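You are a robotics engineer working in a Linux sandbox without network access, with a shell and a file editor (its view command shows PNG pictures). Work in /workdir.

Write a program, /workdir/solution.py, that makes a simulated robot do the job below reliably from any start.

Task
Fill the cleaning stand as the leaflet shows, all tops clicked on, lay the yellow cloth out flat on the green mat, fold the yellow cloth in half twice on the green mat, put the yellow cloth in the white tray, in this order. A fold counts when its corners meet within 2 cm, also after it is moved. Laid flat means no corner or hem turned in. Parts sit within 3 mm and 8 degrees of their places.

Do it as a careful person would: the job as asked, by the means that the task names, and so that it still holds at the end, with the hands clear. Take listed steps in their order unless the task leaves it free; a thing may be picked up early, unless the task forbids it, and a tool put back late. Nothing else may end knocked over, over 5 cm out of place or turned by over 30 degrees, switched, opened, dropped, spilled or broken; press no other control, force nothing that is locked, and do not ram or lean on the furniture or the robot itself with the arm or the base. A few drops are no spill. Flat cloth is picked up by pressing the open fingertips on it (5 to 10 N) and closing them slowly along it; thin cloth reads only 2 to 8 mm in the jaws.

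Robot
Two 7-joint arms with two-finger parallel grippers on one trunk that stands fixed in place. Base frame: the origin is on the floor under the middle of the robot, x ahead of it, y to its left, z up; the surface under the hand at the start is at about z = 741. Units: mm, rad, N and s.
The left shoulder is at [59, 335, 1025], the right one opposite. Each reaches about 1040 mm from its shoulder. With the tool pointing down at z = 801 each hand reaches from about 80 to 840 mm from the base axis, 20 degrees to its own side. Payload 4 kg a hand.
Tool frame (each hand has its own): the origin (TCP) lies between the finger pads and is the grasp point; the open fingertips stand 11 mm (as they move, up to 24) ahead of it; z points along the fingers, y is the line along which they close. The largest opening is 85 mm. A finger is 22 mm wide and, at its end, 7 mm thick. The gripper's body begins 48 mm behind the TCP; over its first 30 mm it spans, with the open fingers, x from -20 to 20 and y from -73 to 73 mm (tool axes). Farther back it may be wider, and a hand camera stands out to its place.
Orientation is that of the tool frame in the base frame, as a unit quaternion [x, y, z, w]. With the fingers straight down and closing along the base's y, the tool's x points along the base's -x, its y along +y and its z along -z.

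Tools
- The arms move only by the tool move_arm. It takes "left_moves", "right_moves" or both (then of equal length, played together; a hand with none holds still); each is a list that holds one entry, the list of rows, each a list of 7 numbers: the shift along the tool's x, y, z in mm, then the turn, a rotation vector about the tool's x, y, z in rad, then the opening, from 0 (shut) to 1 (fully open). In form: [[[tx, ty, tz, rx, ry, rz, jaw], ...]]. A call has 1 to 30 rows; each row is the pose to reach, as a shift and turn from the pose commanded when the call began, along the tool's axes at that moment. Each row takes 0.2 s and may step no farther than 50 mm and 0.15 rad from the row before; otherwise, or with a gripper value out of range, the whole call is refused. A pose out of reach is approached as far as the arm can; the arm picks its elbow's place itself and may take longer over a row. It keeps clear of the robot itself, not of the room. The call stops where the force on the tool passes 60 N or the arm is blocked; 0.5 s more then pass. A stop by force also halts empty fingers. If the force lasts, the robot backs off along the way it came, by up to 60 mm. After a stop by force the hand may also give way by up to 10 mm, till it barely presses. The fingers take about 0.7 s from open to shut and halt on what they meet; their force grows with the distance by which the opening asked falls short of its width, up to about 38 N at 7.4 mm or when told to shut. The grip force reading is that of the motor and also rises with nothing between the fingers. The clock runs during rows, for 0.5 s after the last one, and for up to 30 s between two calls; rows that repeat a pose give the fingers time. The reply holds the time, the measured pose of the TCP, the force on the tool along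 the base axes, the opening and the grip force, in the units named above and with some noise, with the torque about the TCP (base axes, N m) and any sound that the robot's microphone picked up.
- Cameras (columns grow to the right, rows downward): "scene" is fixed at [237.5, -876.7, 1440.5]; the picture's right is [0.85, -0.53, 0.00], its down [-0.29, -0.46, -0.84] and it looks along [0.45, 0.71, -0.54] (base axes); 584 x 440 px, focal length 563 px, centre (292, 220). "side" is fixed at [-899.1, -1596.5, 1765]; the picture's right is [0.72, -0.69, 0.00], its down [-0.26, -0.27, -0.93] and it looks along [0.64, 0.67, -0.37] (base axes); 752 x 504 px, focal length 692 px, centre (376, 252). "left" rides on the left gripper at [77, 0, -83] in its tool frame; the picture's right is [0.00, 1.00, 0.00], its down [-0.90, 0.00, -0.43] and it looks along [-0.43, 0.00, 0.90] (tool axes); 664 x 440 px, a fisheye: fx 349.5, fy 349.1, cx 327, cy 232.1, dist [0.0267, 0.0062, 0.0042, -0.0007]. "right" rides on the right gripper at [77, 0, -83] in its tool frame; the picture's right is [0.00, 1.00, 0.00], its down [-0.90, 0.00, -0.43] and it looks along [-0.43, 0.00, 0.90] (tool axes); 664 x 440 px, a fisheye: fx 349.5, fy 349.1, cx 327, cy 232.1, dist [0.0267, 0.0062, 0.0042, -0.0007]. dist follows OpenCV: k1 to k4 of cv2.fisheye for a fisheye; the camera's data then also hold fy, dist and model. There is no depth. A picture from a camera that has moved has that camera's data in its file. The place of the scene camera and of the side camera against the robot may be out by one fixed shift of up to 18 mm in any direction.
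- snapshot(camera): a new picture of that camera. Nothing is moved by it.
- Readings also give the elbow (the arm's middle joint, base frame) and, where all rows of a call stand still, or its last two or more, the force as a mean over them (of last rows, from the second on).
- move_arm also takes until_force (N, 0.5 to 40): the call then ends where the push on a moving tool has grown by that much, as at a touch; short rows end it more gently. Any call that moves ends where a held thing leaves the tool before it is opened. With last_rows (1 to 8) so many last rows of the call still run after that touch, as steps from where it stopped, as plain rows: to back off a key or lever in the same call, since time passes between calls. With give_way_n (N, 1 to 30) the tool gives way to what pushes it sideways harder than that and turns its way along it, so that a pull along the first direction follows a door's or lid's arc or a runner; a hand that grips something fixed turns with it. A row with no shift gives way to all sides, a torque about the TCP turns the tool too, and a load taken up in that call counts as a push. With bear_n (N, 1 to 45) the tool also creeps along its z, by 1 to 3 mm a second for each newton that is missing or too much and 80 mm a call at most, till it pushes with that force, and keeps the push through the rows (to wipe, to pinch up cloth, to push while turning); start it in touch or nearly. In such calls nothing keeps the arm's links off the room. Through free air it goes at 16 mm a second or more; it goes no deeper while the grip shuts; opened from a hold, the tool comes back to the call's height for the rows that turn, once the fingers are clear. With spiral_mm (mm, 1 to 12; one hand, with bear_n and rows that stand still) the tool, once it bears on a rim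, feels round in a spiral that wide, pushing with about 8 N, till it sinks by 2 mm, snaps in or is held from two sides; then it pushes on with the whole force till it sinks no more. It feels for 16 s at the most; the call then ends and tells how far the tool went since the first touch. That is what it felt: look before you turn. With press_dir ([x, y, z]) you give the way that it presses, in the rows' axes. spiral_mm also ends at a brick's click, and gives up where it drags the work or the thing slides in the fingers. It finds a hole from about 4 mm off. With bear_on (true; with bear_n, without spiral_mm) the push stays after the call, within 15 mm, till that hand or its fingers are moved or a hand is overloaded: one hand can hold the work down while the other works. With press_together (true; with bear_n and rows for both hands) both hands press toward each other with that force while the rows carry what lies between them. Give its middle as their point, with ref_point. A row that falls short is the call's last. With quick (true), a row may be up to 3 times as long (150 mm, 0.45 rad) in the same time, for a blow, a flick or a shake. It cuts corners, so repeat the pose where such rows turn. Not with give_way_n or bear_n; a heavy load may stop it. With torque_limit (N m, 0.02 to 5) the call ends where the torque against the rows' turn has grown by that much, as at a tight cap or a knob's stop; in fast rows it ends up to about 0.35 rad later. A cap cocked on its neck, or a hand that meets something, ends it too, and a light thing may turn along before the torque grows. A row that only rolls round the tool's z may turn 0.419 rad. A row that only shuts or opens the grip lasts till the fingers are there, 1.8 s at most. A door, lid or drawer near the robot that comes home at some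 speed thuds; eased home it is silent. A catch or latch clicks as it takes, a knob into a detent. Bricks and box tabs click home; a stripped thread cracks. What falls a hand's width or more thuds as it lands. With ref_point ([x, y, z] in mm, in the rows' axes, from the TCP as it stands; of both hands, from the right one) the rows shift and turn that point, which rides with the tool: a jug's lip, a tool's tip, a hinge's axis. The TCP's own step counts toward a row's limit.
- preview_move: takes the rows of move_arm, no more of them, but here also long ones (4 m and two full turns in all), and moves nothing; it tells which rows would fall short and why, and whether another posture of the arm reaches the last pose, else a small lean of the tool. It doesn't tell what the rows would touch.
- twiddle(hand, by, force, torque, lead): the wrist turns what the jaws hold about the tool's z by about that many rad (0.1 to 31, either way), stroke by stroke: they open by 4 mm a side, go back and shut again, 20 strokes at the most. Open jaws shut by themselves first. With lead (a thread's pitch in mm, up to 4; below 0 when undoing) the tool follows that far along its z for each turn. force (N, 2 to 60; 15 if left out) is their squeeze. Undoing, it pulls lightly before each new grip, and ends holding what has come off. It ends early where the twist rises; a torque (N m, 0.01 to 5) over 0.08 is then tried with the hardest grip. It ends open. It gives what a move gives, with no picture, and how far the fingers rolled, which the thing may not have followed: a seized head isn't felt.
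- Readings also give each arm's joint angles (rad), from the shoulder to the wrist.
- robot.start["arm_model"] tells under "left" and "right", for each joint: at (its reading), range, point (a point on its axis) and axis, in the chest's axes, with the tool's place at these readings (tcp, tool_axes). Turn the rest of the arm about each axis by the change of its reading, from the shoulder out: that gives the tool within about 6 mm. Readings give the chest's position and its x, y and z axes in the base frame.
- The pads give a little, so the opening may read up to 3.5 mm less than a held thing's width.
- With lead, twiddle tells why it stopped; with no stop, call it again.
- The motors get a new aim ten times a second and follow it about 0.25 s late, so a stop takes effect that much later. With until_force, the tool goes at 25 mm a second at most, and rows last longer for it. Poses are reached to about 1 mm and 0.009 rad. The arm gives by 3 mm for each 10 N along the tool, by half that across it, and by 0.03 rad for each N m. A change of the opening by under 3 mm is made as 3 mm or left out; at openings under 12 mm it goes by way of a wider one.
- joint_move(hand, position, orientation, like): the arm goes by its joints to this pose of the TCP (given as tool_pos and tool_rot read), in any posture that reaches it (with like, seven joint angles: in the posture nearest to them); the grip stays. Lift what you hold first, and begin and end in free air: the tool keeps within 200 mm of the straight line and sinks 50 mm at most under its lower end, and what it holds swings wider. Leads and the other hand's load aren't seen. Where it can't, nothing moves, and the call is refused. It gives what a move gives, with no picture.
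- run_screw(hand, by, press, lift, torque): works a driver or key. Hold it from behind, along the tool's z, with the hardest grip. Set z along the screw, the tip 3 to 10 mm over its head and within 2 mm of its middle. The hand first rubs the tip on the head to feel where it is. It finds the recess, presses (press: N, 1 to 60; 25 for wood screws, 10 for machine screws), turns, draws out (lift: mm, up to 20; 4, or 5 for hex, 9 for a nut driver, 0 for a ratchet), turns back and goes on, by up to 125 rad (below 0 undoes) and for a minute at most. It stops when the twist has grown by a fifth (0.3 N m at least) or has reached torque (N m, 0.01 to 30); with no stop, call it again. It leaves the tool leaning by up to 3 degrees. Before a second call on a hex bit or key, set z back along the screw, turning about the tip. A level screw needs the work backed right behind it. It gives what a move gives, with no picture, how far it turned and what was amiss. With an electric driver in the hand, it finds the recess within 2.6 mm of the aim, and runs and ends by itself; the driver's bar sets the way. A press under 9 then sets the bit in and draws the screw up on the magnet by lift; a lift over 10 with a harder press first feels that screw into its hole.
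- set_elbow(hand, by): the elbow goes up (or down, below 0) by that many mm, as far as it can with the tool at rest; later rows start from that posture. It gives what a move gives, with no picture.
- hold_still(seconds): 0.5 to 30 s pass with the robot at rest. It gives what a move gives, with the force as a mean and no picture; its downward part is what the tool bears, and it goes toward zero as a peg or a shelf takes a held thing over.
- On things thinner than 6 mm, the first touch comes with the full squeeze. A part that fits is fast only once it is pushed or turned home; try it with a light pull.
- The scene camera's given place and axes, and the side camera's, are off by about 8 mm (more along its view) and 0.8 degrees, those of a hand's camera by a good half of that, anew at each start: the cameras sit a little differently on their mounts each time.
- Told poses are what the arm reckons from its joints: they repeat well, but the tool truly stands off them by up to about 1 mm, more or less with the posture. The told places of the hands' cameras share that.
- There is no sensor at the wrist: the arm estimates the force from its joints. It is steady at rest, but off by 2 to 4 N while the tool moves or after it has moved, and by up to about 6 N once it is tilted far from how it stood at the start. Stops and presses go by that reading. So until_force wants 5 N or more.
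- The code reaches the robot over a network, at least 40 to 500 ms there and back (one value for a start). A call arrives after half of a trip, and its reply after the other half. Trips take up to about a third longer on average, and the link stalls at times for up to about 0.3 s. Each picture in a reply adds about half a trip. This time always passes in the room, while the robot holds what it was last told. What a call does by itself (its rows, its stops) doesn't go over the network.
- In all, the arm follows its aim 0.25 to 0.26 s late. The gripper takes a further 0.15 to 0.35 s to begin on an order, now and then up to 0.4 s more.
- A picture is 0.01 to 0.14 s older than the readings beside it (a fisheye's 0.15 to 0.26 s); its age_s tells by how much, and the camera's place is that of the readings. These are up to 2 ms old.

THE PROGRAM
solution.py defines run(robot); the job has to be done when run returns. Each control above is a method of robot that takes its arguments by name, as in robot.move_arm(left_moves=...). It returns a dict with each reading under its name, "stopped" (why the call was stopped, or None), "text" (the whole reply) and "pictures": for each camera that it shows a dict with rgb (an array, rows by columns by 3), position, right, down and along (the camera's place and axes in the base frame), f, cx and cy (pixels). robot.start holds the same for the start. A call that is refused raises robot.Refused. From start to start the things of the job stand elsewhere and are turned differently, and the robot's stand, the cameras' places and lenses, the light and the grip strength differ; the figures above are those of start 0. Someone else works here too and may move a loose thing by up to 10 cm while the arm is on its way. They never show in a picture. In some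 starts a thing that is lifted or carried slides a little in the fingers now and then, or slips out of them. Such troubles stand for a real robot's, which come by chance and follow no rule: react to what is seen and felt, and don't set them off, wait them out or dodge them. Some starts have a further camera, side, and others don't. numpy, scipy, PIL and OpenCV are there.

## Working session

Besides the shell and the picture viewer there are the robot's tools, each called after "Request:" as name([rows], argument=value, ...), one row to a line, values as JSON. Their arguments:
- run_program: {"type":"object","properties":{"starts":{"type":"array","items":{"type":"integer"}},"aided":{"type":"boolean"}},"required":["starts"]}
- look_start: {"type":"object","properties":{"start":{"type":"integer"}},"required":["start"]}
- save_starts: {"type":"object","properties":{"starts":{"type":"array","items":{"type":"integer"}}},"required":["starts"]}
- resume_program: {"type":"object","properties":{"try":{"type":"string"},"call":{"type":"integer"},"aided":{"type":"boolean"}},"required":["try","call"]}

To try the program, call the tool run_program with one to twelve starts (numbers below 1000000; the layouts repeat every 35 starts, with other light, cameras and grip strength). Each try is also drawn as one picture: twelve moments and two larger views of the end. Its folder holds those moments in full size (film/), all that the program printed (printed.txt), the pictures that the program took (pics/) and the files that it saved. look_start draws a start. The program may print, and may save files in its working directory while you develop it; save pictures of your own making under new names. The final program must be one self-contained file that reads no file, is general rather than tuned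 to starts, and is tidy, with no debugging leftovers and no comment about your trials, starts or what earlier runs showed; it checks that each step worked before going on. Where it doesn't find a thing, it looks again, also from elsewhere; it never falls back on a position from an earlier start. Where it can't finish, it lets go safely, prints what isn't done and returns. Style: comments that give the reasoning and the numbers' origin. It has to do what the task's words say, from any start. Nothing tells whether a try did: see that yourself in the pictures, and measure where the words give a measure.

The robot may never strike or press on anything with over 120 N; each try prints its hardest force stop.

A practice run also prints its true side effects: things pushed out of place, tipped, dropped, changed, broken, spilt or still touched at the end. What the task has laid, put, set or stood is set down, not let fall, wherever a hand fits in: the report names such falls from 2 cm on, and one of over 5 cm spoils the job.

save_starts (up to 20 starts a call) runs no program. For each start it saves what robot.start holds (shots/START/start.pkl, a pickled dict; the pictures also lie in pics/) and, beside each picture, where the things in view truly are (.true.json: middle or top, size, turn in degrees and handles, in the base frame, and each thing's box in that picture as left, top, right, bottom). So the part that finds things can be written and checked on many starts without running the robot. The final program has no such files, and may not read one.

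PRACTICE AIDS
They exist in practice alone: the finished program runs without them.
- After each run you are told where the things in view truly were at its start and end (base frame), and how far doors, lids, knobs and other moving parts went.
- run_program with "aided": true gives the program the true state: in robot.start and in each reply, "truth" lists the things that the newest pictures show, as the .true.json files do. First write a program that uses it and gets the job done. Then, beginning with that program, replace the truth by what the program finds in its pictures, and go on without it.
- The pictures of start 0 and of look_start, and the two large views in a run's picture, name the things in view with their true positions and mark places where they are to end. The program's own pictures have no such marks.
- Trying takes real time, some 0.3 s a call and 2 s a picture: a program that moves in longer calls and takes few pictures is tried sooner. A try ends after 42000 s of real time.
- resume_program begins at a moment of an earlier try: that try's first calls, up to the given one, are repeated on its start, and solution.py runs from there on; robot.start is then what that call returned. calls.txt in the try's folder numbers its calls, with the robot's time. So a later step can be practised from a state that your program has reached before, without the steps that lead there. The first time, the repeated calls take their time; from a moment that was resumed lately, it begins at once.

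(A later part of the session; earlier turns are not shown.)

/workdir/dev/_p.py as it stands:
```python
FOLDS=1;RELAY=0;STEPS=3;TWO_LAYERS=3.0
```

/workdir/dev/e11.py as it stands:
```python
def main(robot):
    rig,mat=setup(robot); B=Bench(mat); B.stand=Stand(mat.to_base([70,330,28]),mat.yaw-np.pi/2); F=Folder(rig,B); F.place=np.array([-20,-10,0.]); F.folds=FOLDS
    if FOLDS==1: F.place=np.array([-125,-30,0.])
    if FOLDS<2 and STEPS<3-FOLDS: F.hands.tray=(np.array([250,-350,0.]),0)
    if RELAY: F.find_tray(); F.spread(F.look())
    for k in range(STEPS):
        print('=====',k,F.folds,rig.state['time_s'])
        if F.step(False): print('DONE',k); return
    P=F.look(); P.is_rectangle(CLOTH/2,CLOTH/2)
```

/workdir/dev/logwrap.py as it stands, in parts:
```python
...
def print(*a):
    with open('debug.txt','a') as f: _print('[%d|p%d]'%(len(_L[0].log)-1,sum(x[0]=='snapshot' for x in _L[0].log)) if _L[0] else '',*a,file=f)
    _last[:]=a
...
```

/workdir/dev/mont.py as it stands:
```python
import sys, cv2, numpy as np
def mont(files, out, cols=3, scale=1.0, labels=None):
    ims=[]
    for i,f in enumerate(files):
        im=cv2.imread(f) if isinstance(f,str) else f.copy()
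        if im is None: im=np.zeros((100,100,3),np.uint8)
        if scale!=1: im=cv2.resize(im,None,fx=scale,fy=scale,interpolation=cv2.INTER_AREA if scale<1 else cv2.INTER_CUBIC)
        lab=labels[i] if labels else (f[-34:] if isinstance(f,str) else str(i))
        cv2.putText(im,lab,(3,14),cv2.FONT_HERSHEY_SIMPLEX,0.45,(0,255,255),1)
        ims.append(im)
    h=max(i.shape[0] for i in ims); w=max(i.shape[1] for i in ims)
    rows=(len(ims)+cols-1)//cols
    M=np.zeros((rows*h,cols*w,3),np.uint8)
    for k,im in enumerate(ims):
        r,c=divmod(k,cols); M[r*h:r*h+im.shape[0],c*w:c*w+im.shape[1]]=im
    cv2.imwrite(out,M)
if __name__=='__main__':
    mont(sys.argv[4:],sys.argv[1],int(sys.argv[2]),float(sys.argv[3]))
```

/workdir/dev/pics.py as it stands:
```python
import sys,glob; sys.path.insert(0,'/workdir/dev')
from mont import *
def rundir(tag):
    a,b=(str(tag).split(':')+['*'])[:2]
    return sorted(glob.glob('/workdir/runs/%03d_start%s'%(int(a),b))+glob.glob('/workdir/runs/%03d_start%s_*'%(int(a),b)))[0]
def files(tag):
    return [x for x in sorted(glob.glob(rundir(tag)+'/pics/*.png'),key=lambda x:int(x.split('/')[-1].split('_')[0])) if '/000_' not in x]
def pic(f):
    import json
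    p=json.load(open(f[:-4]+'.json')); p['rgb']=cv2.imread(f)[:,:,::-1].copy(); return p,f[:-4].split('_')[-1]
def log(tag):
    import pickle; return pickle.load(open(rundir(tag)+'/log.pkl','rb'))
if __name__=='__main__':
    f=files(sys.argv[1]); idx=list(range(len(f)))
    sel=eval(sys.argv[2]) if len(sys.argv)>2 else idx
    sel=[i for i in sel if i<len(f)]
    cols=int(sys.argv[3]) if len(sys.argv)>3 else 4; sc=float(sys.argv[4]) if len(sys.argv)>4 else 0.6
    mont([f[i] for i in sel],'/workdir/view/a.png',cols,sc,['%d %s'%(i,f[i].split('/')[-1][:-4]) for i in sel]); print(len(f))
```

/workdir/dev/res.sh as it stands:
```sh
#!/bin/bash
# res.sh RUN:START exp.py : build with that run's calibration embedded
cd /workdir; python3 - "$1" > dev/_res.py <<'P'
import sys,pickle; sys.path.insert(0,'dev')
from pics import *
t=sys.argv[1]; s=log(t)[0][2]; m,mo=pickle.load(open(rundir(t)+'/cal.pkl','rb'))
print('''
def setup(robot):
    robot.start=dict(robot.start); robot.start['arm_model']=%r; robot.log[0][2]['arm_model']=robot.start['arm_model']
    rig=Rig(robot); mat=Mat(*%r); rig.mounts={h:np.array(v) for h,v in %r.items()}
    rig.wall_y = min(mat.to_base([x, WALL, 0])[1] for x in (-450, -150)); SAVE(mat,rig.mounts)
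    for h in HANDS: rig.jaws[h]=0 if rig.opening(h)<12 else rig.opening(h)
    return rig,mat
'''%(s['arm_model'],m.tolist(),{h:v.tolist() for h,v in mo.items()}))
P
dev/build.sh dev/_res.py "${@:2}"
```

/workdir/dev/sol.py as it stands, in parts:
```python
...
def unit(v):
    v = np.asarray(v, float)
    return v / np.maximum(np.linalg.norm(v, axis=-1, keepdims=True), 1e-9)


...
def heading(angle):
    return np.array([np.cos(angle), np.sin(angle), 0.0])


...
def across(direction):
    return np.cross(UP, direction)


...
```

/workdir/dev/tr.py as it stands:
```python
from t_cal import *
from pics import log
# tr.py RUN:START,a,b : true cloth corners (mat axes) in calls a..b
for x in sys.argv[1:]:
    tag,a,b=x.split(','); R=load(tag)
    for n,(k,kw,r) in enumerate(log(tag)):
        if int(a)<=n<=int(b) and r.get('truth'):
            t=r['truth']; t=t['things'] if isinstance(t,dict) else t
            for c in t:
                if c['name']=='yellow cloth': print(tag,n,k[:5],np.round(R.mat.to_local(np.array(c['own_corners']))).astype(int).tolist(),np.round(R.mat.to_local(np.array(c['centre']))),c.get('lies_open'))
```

View /workdir/view/a.png

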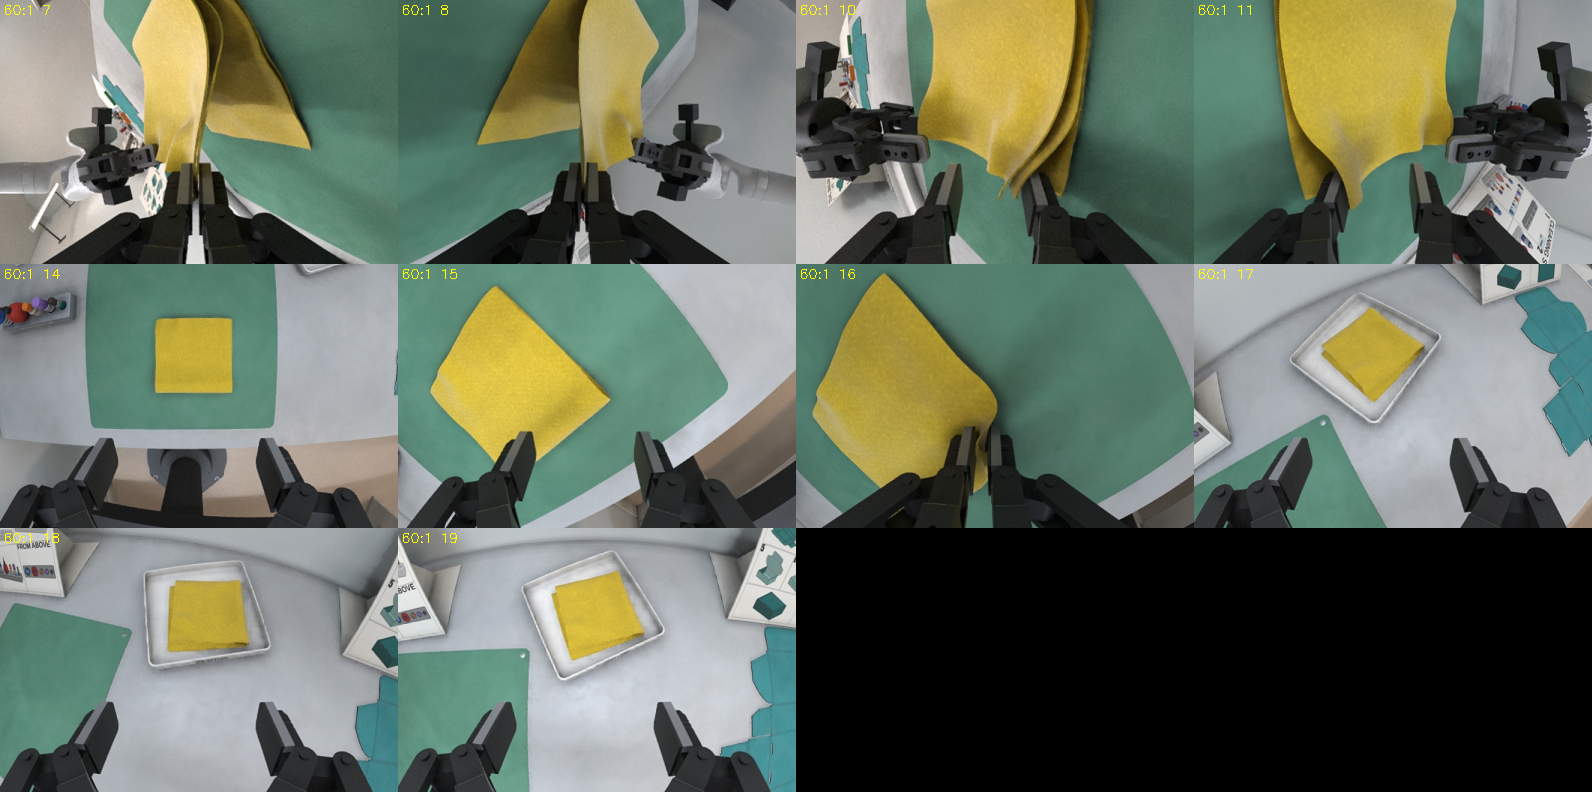

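```bash
cd /workdir/dev && python3 tr.py 60:1,52,59; cat t_tow2.py; python3 t_tow2.py 48; python3 t_tow2.py 52;  python3 t_tow2.py 53; python3 t_tow2.py 54
```

```text
60:1 52 move_ [[21, 43, 3], [21, 41, 5], [21, 37, 7], [20, 43, 1]] [-47. -27.   4.] 0.25
60:1 53 move_ [[21, 43, 3], [20, 39, 5], [20, 37, 7], [20, 43, 1]] [-46. -27.   5.] 0.22
60:1 54 snaps [[21, 43, 3], [20, 39, 5], [20, 37, 7], [20, 43, 1]] [-46. -27.   5.] 0.22
60:1 55 move_ [[64, -125, 3], [71, -128, 5], [73, -128, 7], [64, -126, 1]] [ 126. -201.   11.] 0.23
60:1 56 move_ [[177, -280, 5], [192, -277, 7], [196, -276, 10], [175, -283, 3]] [ 268. -323.    9.] 0.24
60:1 57 move_ [[177, -279, 5], [192, -277, 7], [196, -276, 10], [175, -283, 3]] [ 268. -324.    8.] 0.25
60:1 58 move_ [[177, -279, 5], [192, -277, 7], [195, -279, 9], [175, -283, 3]] [ 270. -327.    6.] 0.27
60:1 59 joint [[177, -279, 5], [192, -277, 7], [195, -279, 9], [175, -283, 3]] [ 270. -327.    6.] 0.27
from t_cal import *
import re,ast,glob
for d in sorted(glob.glob('/workdir/runs/0[4-9][0-9]_start*')):
    r,s=re.findall(r'(\d+)_start(\d+)',d)[0]; tag='%d:%s'%(int(r),s)
    if int(r)<int(sys.argv[1]): continue
    try: D=open(d+'/debug.txt').read().split('\n')
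    except: continue
    for k,l in enumerate(D):
        if '] tow [' not in l: continue
        n=int(re.match(r'\[(\d+)',l)[1]); L=log(tag); R=load(tag); tw=[float(x) for x in l.split('[')[2].strip(']').split()]
        while L[n+1][0]=='move_arm' and L[n+1][2]['right_opening']<12: n+=1
        st=L[n][2]; rot=Rotation.from_quat(st['right_tool_rot']).as_matrix(); tip=R.mat.to_local(np.array(st['right_tool_pos'])+24*rot[:,2]); y,lean=yaw_and_lean(rot)
        c=[x for x in D[k:] if 'CLOTH  [' in x]
        if not c: continue
        C=np.array(ast.literal_eval(re.search(r'\[\[.*\]\]',c[0]).group())); c=C.mean(0); v=at_height(tip-c,0)
        c0=np.array(ast.literal_eval(re.search(r'\[\[.*\]\]',D[k-1]).group())) if 'CLOTH' in D[k-1] else C
        sp=lambda C:max(norm(a-b) for a in C for b in C)
        h=np.degrees(wrap(y-R.mat.yaw-np.pi/2)); yy=rot[:,1]*np.sign(rot[:,1]@R.mat.rot@v)
        print(tag,np.round(tw),'hand %.0f pad %.0f packet %.0f len %.0f lean %.2f tipz %.0f spread %.0f -> %.0f'%(h,np.degrees(bearing(yy)-R.mat.yaw),np.degrees(bearing(v)),norm(v),norm(lean),tip[2],sp(c0),sp(C)),C[:,2].max())
52:12 [-134.  -57.  -13.] hand -22 pad -24 packet -28 len 154 lean 0.34 tipz 25 spread 34 -> 34 18
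52:18 [-132.  -45.  -28.] hand -37 pad -41 packet -40 len 153 lean 0.54 tipz 28 spread 12 -> 19 11
52:28 [-134.  -56.  -28.] hand -37 pad -38 packet -50 len 152 lean 0.31 tipz 25 spread 7 -> 21 28
52:34 [-132.  -57.  -27.] hand -36 pad -37 packet -43 len 157 lean 0.25 tipz 25 spread 18 -> 18 6
53:17 [-133.  -35.  -76.] hand -86 pad -86 packet -87 len 135 lean 0.55 tipz 27 spread 15 -> 12 8
53:25 [-136.  -34.  -68.] hand -79 pad -83 packet -93 len 144 lean 0.91 tipz 32 spread 10 -> 18 28
54:20 [-132.  -54.  -38.] hand -32 pad -32 packet -36 len 149 lean 0.22 tipz 24 spread 30 -> 33 18
60:1 [-134.  -52.  -20.] hand -14 pad -17 packet -21 len 139 lean 0.68 tipz 29 spread 8 -> 21 9
52:12 [-134.  -57.  -13.] hand -22 pad -24 packet -28 len 154 lean 0.34 tipz 25 spread 34 -> 34 18
52:18 [-132.  -45.  -28.] hand -37 pad -41 packet -40 len 153 lean 0.54 tipz 28 spread 12 -> 19 11
52:28 [-134.  -56.  -28.] hand -37 pad -38 packet -50 len 152 lean 0.31 tipz 25 spread 7 -> 21 28
52:34 [-132.  -57.  -27.] hand -36 pad -37 packet -43 len 157 lean 0.25 tipz 25 spread 18 -> 18 6
53:17 [-133.  -35.  -76.] hand -86 pad -86 packet -87 len 135 lean 0.55 tipz 27 spread 15 -> 12 8
53:25 [-136.  -34.  -68.] hand -79 pad -83 packet -93 len 144 lean 0.91 tipz 32 spread 10 -> 18 28
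54:20 [-132.  -54.  -38.] hand -32 pad -32 packet -36 len 149 lean 0.22 tipz 24 spread 30 -> 33 18
60:1 [-134.  -52.  -20.] hand -14 pad -17 packet -21 len 139 lean 0.68 tipz 29 spread 8 -> 21 9
53:17 [-133.  -35.  -76.] hand -86 pad -86 packet -87 len 135 lean 0.55 tipz 27 spread 15 -> 12 8
53:25 [-136.  -34.  -68.] hand -79 pad -83 packet -93 len 144 lean 0.91 tipz 32 spread 10 -> 18 28
54:20 [-132.  -54.  -38.] hand -32 pad -32 packet -36 len 149 lean 0.22 tipz 24 spread 30 -> 33 18
60:1 [-134.  -52.  -20.] hand -14 pad -17 packet -21 len 139 lean 0.68 tipz 29 spread 8 -> 21 9
54:20 [-132.  -54.  -38.] hand -32 pad -32 packet -36 len 149 lean 0.22 tipz 24 spread 30 -> 33 18
60:1 [-134.  -52.  -20.] hand -14 pad -17 packet -21 len 139 lean 0.68 tipz 29 spread 8 -> 21 9
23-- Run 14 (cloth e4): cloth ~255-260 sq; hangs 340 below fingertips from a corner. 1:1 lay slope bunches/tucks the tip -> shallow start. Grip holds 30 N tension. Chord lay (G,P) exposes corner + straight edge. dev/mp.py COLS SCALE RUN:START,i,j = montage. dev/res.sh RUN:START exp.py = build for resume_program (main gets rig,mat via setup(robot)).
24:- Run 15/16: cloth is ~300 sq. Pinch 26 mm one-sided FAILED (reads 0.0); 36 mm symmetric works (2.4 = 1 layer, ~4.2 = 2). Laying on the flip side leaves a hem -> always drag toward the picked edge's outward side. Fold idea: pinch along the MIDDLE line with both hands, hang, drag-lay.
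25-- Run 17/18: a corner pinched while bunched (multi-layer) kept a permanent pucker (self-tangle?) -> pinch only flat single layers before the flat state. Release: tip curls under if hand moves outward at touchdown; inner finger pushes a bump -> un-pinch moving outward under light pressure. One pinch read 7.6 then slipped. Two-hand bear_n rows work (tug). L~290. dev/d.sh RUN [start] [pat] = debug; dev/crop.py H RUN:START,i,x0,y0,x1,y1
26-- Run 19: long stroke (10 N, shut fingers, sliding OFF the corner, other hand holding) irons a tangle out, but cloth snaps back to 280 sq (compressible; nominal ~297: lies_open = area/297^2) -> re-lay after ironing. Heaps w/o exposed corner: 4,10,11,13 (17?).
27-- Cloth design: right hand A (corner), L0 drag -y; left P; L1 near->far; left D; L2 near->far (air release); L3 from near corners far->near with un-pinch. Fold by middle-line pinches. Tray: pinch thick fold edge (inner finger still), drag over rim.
--
34-- Run 26: pat (shut fingers, feel 6N) flattens curled corner 17->7. HANGING by fold-2 edge: inner layers FALL OUT (inter-layer friction low) -> drag low instead. Resume 025_start0 call 299 = folded twice; 026_start0 call 318 = patted (cal 22:0).
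35:- Run 27: LOW TOW (z18, 45 over rim) into tray works, but pinch in the middle of fold-2 edge raises a cone and shifts top layer 26 mm. -> try closed corner.
36:- Run 28: TOW BY CLOSED CORNER (diagonal edge pinch depth 32, opening 42, roll .1) WORKS: fold intact, in tray. dev/e10.py. Plan: lay fold 1 toward +x so closed corner is far right.
37:- Tow: trailer length 160; tray diagonal nearest -45deg; hard layouts 1 (roll .78), 25 (pitch .9), 17, 2, 18. dev/t_tray.py has towing_path.
38-- L2 failure = other half draped OVER the taut edge -> pick the OUTERMOST corner as seen from held corner; loop w/ left hand keeping its corner.
39-- Run 29: full cloth stage written (Folder.step). smooth + fold 1 (+x) good. Edge pinch depth 40/7N caught only top layer once (2.4) of 4. Resume 029_start0 call 284 = folded once (new layout). dev/e11.py = steps from resume. widen(7N) pulled a weak pluck out.
40-- Run 31 analysis: chord lay = diagonal fold with a short and a long layer; single-layer pinch -> L2 0.5-0.92 with usable near edge; >=3.2 = two layers -> kite. Stuck 0.88-0.95 = ridge/tucked hem at the released edge -> cure by TUG from opposite corners. dev/top.py COLS SIZE RUN:START,i = top views with true corners.
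--
45-- Run 36: TWO-HAND tandem fold 2 (right=far vertical, left=near pitch .35, edge pinches depth 32, no roll) is clean; rear finger unrolls the hem; overshoot ~12. Layers 2 mm unloaded, 0.85 at 6 N. dev/e14.py
46:- Run 37: hanging by the closed corner opens into lobes -> REJECTED, tow stays. Arc shortened by 11 left top layer 34 short.
47:- Run 37/38: lengthwise edge pinch at the CLOSED corner is unreliable (lower layer slides under the pin -> slack ridge; more roll -> no loop). Open corner OK 4/4. Trying side pinch on the fold + 180 yaw (dev/e15.py)
48-- Run 39: side pinch + 180 yaw no better. Layer mismatch arises when the jaws OPEN (rear finger drags top layer back) -> open with rear finger still.
49-- Context 5: idea R = strip along x (fold 1 laid sideways), fold 2 ABREAST near->far with both hands vertical. Edge pinch: let roll GROW as jaws close (outer finger stays on the mat). dev/e16.py = pinch statistics
50-- Run 42: layers are nearly RIGID 0.9 mm each (5..25 N). Edge pinch has 3 failure modes (ride over, slide under pin, stall on flat top) -> DROP for fold 2. NEW PLAN: strip along x, slide its near end 38 mm over the bench's front edge, both hands take it BY ITS FACES from the sides (tilt 35), flip by wrist roll. Same overhang can free tucked hems in lay_flat.
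--
```

```bash
cd /workdir
cd dev && python3 - <<'E'
s=open('t_tow2.py').read()
s+='''        def sh(C,d):
            o=np.argsort(c0[:,2]); w=C[o[2:]].mean(0)-C[o[:2]].mean(0); return np.array([w@d,w@across(d)])
        a,b=sh(c0,heading(np.radians(tw[0]))),sh(C,unit(v)); print('      upper-lower along/across',a.round(),b.round(),'change',(b-a).round())
'''
open('t_tow2.py','w').write(s)
E
python3 t_tow2.py 46; cd ..; echo 'FOLDS=1;RELAY=0;STEPS=3;TWO_LAYERS=3.4;EIGHT_LAYERS=5' > dev/_p.py; dev/res.sh 54:1 dev/_p.py dev/e11.py
```

```text
Traceback (most recent call last):
  File "/workdir/dev/t_tow2.py", line 10, in <module>
    n=int(re.match(r'\[(\d+)',l)[1]); L=log(tag); R=load(tag); tw=[float(x) for x in l.split('[')[2].strip(']').split()]
                                                                   ~~~~~^^^
ValueError: could not convert string to float: '14.]'
```

Request:
resume_program(try="054_start1", call=483, aided=true)

```text
start 1: the program ran to its end; ended at 1330 s after 71 calls; force stops 0; side effects: none; picture: runs/061_start1/film.png
truly, at the start (base frame, mm): screen spray bottle middle [509.0, 422.0, 779.0], turned -73.0 degrees; dust blower bulb middle [516.0, 265.0, 776.0], turned -130.0 degrees; glue remover bottle middle [427.0, 496.0, 769.0], turned 167.0 degrees; swab tube middle [544.0, 377.0, 772.0], turned -44.0 degrees; lens brush middle [588.0, 294.0, 770.0], turned -103.0 degrees; spray cap middle [601.0, 369.0, 748.0], turned -54.0 degrees; blower nozzle middle [567.0, 494.0, 743.0], turned -120.0 degrees; dropper cap middle [430.0, 265.0, 744.0], turned -1.0 degrees; swab cap middle [408.0, 319.0, 744.0], turned 169.0 degrees; yellow cloth middle [592.0, -299.0, 753.0], its own corners [[651.0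, -238.0, 746.0], [662.0, -316.0, 737.0], [543.0, -359.0, 736.0], [497.0, -226.0, 736.0]], 28% lying open; green mat top [636.0, 48.0, 737.0], turned -83.0 degrees; tray top [946.0, -234.0, 739.0], turned -58.0 degrees; cleaning stand middle [668.0, 384.0, 750.0], turned -83.0 degrees; leaflet middle [935.0, 308.0, 868.0], turned -81.0 degrees
truly, at the end (base frame, mm): screen spray bottle middle [658.0, 460.0, 787.0], turned -71.0 degrees; dust blower bulb middle [665.0, 406.0, 784.0], turned -138.0 degrees; glue remover bottle middle [670.0, 360.0, 777.0], turned 168.0 degrees; swab tube middle [675.0, 325.0, 780.0], turned -45.0 degrees; lens brush middle [678.0, 295.0, 778.0], turned -103.0 degrees; spray cap middle [658.0, 460.0, 822.0], turned -131.0 degrees; blower nozzle middle [665.0, 406.0, 837.0], turned -98.0 degrees; dropper cap middle [670.0, 360.0, 806.0], turned 81.0 degrees; swab cap middle [675.0, 325.0, 812.0], turned 171.0 degrees; yellow cloth middle [955.0, -245.0, 743.0], its own corners [[863.0, -207.0, 741.0], [864.0, -207.0, 743.0], [867.0, -210.0, 746.0], [861.0, -210.0, 740.0]], 26% lying open; green mat top [636.0, 48.0, 737.0], turned -83.0 degrees; tray top [946.0, -234.0, 739.0], turned -58.0 degrees; white tray middle [946.0, -234.0, 748.0], turned -58.0 degrees; teal mailer left inner wall middle [644.0, -567.0, 737.0], turned to 0.0 degrees (shut 90.0, open 0.0); teal mailer left wall top middle [648.0, -604.0, 737.0], turned to 0.0 degrees (shut 90.0, open 0.0)
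truly, parts that move: teal mailer left inner wall turns from 90 (shut) to 0 (open) degrees: 0 at the start, 0 to 0 on the way, 0 at the end; teal mailer left wall top turns from 90 (shut) to 0 (open) degrees: 0 at the start, 0 to 0 on the way, 0 at the end; teal mailer left back ear turns from 90 (shut) to 0 (open) degrees: 0 at the start, 0 to 0 on the way, 0 at the end; teal mailer left lid wing turns from 90 (shut) to 0 (open) degrees: 0 at the start, 0 to 0 on the way, 0 at the end
real 245 s; DONE 2
```

```bash
cd /workdir; tail -n +7 runs/061_start1/debug.txt | cut -c1-200; cd dev; python3 t_tow2.py 61; python3 tr.py 61:1,53,58; tail -3 ../runs/061_start1/calls.txt;  head -3 ../runs/061_start1/calls.txt
```

```text
[13|p3] rectangle? [-4.04  1.08] 0.9793825856140613 0
[22|p5] faces [(3.3, array([ 0.1,  3. , -0.7])), (3.3, array([0.7, 0.8, 0.5]))]
[23|p6] CLOTH shut [[21, 43, 3], [-273, 36, 12], [-273, 32, 9], [20, 43, 1]] 0.49 t 1204.6
[26|p8] shifts {'left': array([-0.02, -3.18,  0.  ]), 'right': array([-1.97,  2.67,  0.  ])}
[27|p8] flipped [(3.3, array([-1.4,  1.8,  0. ])), (3.3, array([0. , 0.6, 1. ]))]
[28|p9] CLOTH flipped [[21, 43, 3], [14, 34, 30], [21, 28, 27], [20, 43, 1]] 0.25 t 1213.9
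[31|p11] CLOTH opened [[21, 43, 3], [15, 33, 31], [18, 26, 36], [20, 43, 1]] 0.25 t 1216.8
[33|p11] ===== 1 2 1224.0
[41|p13] tray (np.float32(0.9054006), array([ 275., -315.,    0.]), np.float64(0.4346018366025528)) [ 945.32 -233.91  737.16] 31.310956269099194
[46|p14] patch True 0.25 box [148. 153.] [155. 148. 150. 146.] [0.5 0.5 0.5 0.8]
[46|p14] CLOTH  [[21, 43, 3], [20, 43, 5], [22, 40, 7], [20, 43, 1]] 0.25 t 1263.6
[46|p14] beyond [ 2.35 -0.95  0.  ]
[46|p14] rectangle? [-0.5  4.5] 0.987987987987988 0
[50|p15] still 1.4076086956521738 368
[52|p15] felt right [-109.23  -91.91   -3.42] pitch 0.00
[53|p15] edge pinched 5.6 [-86.58 -69.58   2.21] [-88.56 -69.78   0.  ]
[54|p16] CLOTH  [[21, 43, 3], [20, 43, 5], [20, 40, 7], [20, 43, 1]] 0.23 t 1281.0
[54|p16] tow [-133.53  -52.81  -20.1 ]
[58|p16] ===== 2 2 1298.1
[66|p18] tray (np.float32(0.93994266), array([ 276.5, -315. ,    0. ]), np.float64(0.4346018366025528)) [ 946.81 -233.74  737.16] 31.310956269099194
[71|p19] patch True 0.25 box [154. 150.] [150. 152. 149. 150.] [0.3 0.4 0.8 0.4]
[71|p19] CLOTH  [[196, -279, 4], [197, -279, 6], [200, -282, 9], [194, -282, 3]] 0.26 t 1329.9
[71|p19] rectangle? [5.25 1.7 ] 0.9697590071926975 0
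[71|p19] in tray -5.900953402559438
[71|p19] DONE 2
61:1 [-134.  -53.  -20.] hand -13 pad -17 packet -23 len 128 lean 0.69 tipz 28 spread 7 -> 8 9
      upper-lower along/across [1. 1.] [3. 1.] change [2. 1.]
61:1 53 move_ [[21, 43, 3], [20, 43, 5], [20, 40, 7], [20, 43, 1]] [-46. -24.   5.] 0.23
61:1 54 snaps [[21, 43, 3], [20, 43, 5], [20, 40, 7], [20, 43, 1]] [-46. -24.   5.] 0.23
61:1 55 move_ [[67, -130, 3], [67, -131, 5], [70, -133, 7], [68, -131, 1]] [ 126. -205.   11.] 0.23
61:1 56 move_ [[195, -279, 4], [197, -278, 6], [200, -281, 10], [194, -282, 3]] [ 279. -324.    9.] 0.22
61:1 57 move_ [[195, -279, 4], [197, -278, 6], [200, -282, 9], [194, -282, 3]] [ 280. -325.    9.] 0.23
61:1 58 move_ [[196, -279, 4], [197, -279, 6], [200, -282, 9], [194, -282, 3]] [ 283. -327.    6.] 0.26
552 1328.9 s joint_move
553 1329.9 s move_arm
554 1330.2 s snapshot
1 7.6 s joint_move
2 8.6 s move_arm
3 19.0 s joint_move
```

```bash
cd /workdir/dev && python3 - <<'E'
from pics import *
for tag in ['55:1','56:1','57:1','58:1','59:1','60:1','61:1']:
    for n,(k,kw,r) in enumerate(log(tag)):
        if k=='move_arm' and r.get('right_opening',99)<13:
            print(tag,n,[(h,round(kw[h+'_moves'][0][-1][6]*85,1),r[h+'_opening'],r[h+'_gripper_force']) for h in('left','right') if h+'_moves' in kw], r['stopped'])
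print(log('61:1')[53][2]['text'])
E
```

```text
55:1 23 [('left', 12.0, 11.9, 0.0), ('right', 12.0, 11.9, 0.0)] None
55:1 26 [('left', 6.0, 5.0, 2.0), ('right', 6.0, 5.9, 0.2)] None
55:1 29 [('left', 0.0, 2.3, 39.9), ('right', 0.0, 2.3, 40.1)] None
55:1 33 [('left', 0.0, 2.3, 39.6), ('right', 0.0, 2.3, 39.8)] None
55:1 36 [('left', 0.0, 2.3, 40.3), ('right', 0.0, 2.3, 39.0)] None
56:1 14 [('left', 12.0, 11.9, 0.1), ('right', 12.0, 11.9, 0.0)] None
56:1 17 [('left', 6.0, 5.9, 0.1), ('right', 6.0, 5.9, 0.0)] None
56:1 20 [('left', 0.0, 2.3, 39.3), ('right', 0.0, 2.3, 40.4)] None
57:1 14 [('left', 0.0, 2.3, 39.7), ('right', 0.0, 2.3, 39.8)] None
57:1 16 [('left', 0.0, 2.3, 39.8), ('right', 0.0, 2.3, 39.8)] None
57:1 19 [('left', 0.0, 2.3, 39.6), ('right', 0.0, 2.3, 39.6)] None
58:1 14 [('left', 4.0, 3.6, 1.3), ('right', 4.0, 3.6, 1.4)] None
58:1 16 [('left', 4.0, 3.6, 1.0), ('right', 4.0, 3.3, 1.4)] None
58:1 19 [('left', 4.0, 3.6, 0.4), ('right', 4.0, 3.3, 1.7)] None
59:1 22 [('left', 5.0, 2.6, 15.5), ('right', 5.0, 5.0, 0.2)] None
59:1 24 [('left', 5.0, 5.3, 0.2), ('right', 5.0, 5.0, 0.0)] stopped in row 14 (left hand): the held thing left the tool; the commanded pose is now the measured one
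60:1 22 [('left', 3.0, 3.3, 1.8), ('right', 3.0, 3.3, 3.5)] None
60:1 24 [('left', 3.0, 3.3, 1.6), ('right', 3.0, 3.3, 2.7)] None
60:1 27 [('left', 3.0, 3.3, 1.2), ('right', 3.0, 3.3, 2.6)] None
60:1 53 [('right', 9.0, 7.9, 2.2)] None
60:1 55 [('right', 9.0, 7.6, 0.2)] None
60:1 56 [('right', 9.0, 7.6, 0.2)] None
61:1 22 [('left', 3.4, 3.3, 2.1), ('right', 3.4, 3.3, 3.1)] None
61:1 24 [('left', 3.4, 3.3, 1.6), ('right', 3.4, 3.3, 3.0)] None
61:1 27 [('left', 3.4, 3.3, 1.5), ('right', 3.4, 3.3, 2.5)] None
61:1 53 [('right', 5.0, 5.6, 11.7)] None
61:1 55 [('right', 5.0, 4.0, 13.1)] None
61:1 56 [('right', 5.0, 4.0, 13.1)] None
time_s: 1281.0
left_tool_pos: [299.4, 299.9, 1030.5]
left_tool_rot: [1.0, -0.001, 0.002, -0.001]
left_contact_force: [-1.0, 2.4, -0.9]
left_mean force: [-0.92, 2.35, -1.17]
left_ft_torque: [-0.31, -0.09, 0.01]
left_opening: 85.1
left_gripper_force: 0.1
left_joint angles: [2.58, 0.187, 2.658, 2.053, -0.089, 1.253, 0.113]
left_elbow: [1.1, 272.0, 1438.1]
right_tool_pos: [556.4, -33.1, 763.9]
right_tool_rot: [0.946, -0.316, 0.026, -0.069]
right_contact_force: [2.7, 1.3, 8.2]
right_mean force: [0.39, -1.02, 8.45]
right_ft_torque: [-0.25, -0.05, -0.01]
right_opening: 5.6
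right_gripper_force: 11.7
right_joint angles: [0.471, 0.866, -0.063, 1.518, -0.012, 0.62, -1.145]
right_elbow: [348.1, -189.0, 1298.1]
right joints allow a turn about the tool's z of: [2.618, -5.061]
chest position: [-0.1, -0.1, 1024.8]
chest axes: [[1.0, 0.0, 0.0001], [0.0, 1.0, 0.0], [-0.0001, 0.0, 1.0]]
```

```bash
cd /workdir && grep -h -A1 -E 'patch True (0\.9[89]|1\.0)' runs/054_start{1,6,7,14,29}/debug.txt | grep -v '^--' | cut -c1-170; cd dev; python3 top.py 4 400 54:1,129,136,143 54:6,136,145,155 54:7,164,171 54:14,173 54:29,109 54:6,165 54:14,165
```

```text
[456|p99] patch True 0.99 box [300. 298.] [295. 296. 287. 297.] [0.4 0.3 0.4 0.5]
[456|p99] CLOTH  [[114, -144, 1], [110, 144, 4], [-184, 146, 2], [-182, -147, 2]] 1.0 t 1076.9
[591|p131] patch True 0.99 box [301. 297.] [293. 296. 293. 289.] [0.5 0.3 0.4 1.4]
[591|p131] CLOTH  [[-180, 154, 1], [-181, -137, 6], [112, -144, 1], [103, 142, 10]] 0.99 t 1422.8
[633|p138] patch True 1.00 box [300. 298.] [296. 296. 292. 291.] [0.3 0.3 0.5 1.8]
[633|p138] CLOTH  [[-183, 148, 1], [-183, -148, 5], [113, -145, 1], [104, 138, 10]] 0.98 t 1541.2
[675|p145] patch True 1.00 box [300. 299.] [296. 296. 291. 294.] [0.5 0.3 0.5 1.5]
[675|p145] CLOTH  [[-184, 150, 1], [-184, -146, 5], [111, -145, 2], [104, 137, 10]] 0.98 t 1657.2
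[524|p129] patch True 0.98 box [299. 300.] [295. 298. 293. 261.] [0.4 0.3 0.5 0.9]
[524|p129] CLOTH  [[112, -149, 0], [-181, -114, 2], [-146, 176, 0], [91, 124, 2]] 0.98 t 1230.1
[572|p138] patch True 1.00 box [300. 299.] [293. 299. 296. 295.] [0.3 0.7 1.1 0.5]
[572|p138] CLOTH  [[-178, -152, 0], [-181, 139, 0], [114, 144, 0], [114, -148, 0]] 1.0 t 1354.7
[620|p147] patch True 1.00 box [302. 297.] [294. 299. 295. 295.] [0.4 0.6 1.1 0.5]
[620|p147] CLOTH  [[-183, -146, 0], [-181, 147, 0], [115, 145, 0], [109, -146, 0]] 1.0 t 1473.5
[671|p157] patch True 1.00 box [301. 297.] [296. 300. 293. 297.] [0.4 0.7 1.1 0.5]
[671|p157] CLOTH  [[-183, -147, 0], [-181, 146, 0], [114, 145, 0], [111, -145, 0]] 0.99 t 1598.0
[722|p167] patch True 1.00 box [301. 298.] [295. 300. 293. 297.] [0.4 0.3 1.1 0.6]
[722|p167] CLOTH  [[-184, -149, 0], [-180, 145, 0], [115, 145, 0], [113, -145, 0]] 0.99 t 1725.0
[430|p94] patch True 1.01 box [302. 301.] [299. 297. 291. 299.] [0.6 0.2 0.2 0.5]
[430|p94] CLOTH  [[114, -146, 2], [114, 144, 5], [-181, 153, 2], [-185, -143, 3]] 1.0 t 920.9
[711|p166] patch True 1.01 box [300. 302.] [297. 297. 301. 287.] [0.3 0.3 0.5 1.3]
[711|p166] CLOTH  [[-181, 151, 4], [-183, -143, 6], [113, -145, 2], [98, 137, 2]] 1.0 t 1605.5
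[753|p173] patch True 1.01 box [301. 301.] [298. 301. 285. 300.] [0.4 0.4 1.  0.5]
[753|p173] CLOTH  [[117, 143, 2], [-181, 144, 6], [-181, -151, 2], [104, -135, 2]] 1.0 t 1708.8
[517|p118] patch True 1.00 box [302. 298.] [296. 299. 292. 297.] [0.3 0.4 0.5 0.5]
[517|p118] CLOTH  [[-182, -146, 1], [-182, 148, 4], [114, 144, 1], [115, -147, 1]] 0.99 t 1162.9
[701|p167] patch True 0.99 box [298. 301.] [299. 297. 291. 280.] [1.  0.7 0.3 0.9]
[701|p167] CLOTH  [[-179, -128, 1], [-162, 164, 1], [101, 141, 1], [116, -141, 1]] 0.99 t 1640.3
[746|p175] patch True 1.01 box [302. 300.] [298. 298. 293. 300.] [0.6 0.3 0.5 1.3]
[746|p175] CLOTH  [[-184, 147, 1], [109, 143, 1], [113, -145, 1], [-183, -148, 2]] 1.0 t 1747.6
[508|p111] patch True 1.01 box [300. 301.] [299. 298. 291. 297.] [0.4 0.3 0.3 1. ]
[508|p111] CLOTH  [[-179, 148, 2], [112, 144, 1], [117, -145, 1], [-182, -149, 2]] 1.0 t 1075.8
[550|p118] patch True 1.00 box [301. 300.] [295. 299. 291. 298.] [0.2 0.3 0.8 0.3]
[550|p118] CLOTH  [[115, 145, 5], [112, -142, 1], [-182, -148, 1], [-182, 148, 1]] 0.99 t 1185.1
[725|p157] patch True 1.00 box [301. 298.] [298. 297. 290. 299.] [0.6 0.4 0.5 1. ]
[725|p157] CLOTH  [[-180, 148, 1], [112, 143, 1], [114, -145, 1], [-183, -146, 1]] 0.98 t 1628.7
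```

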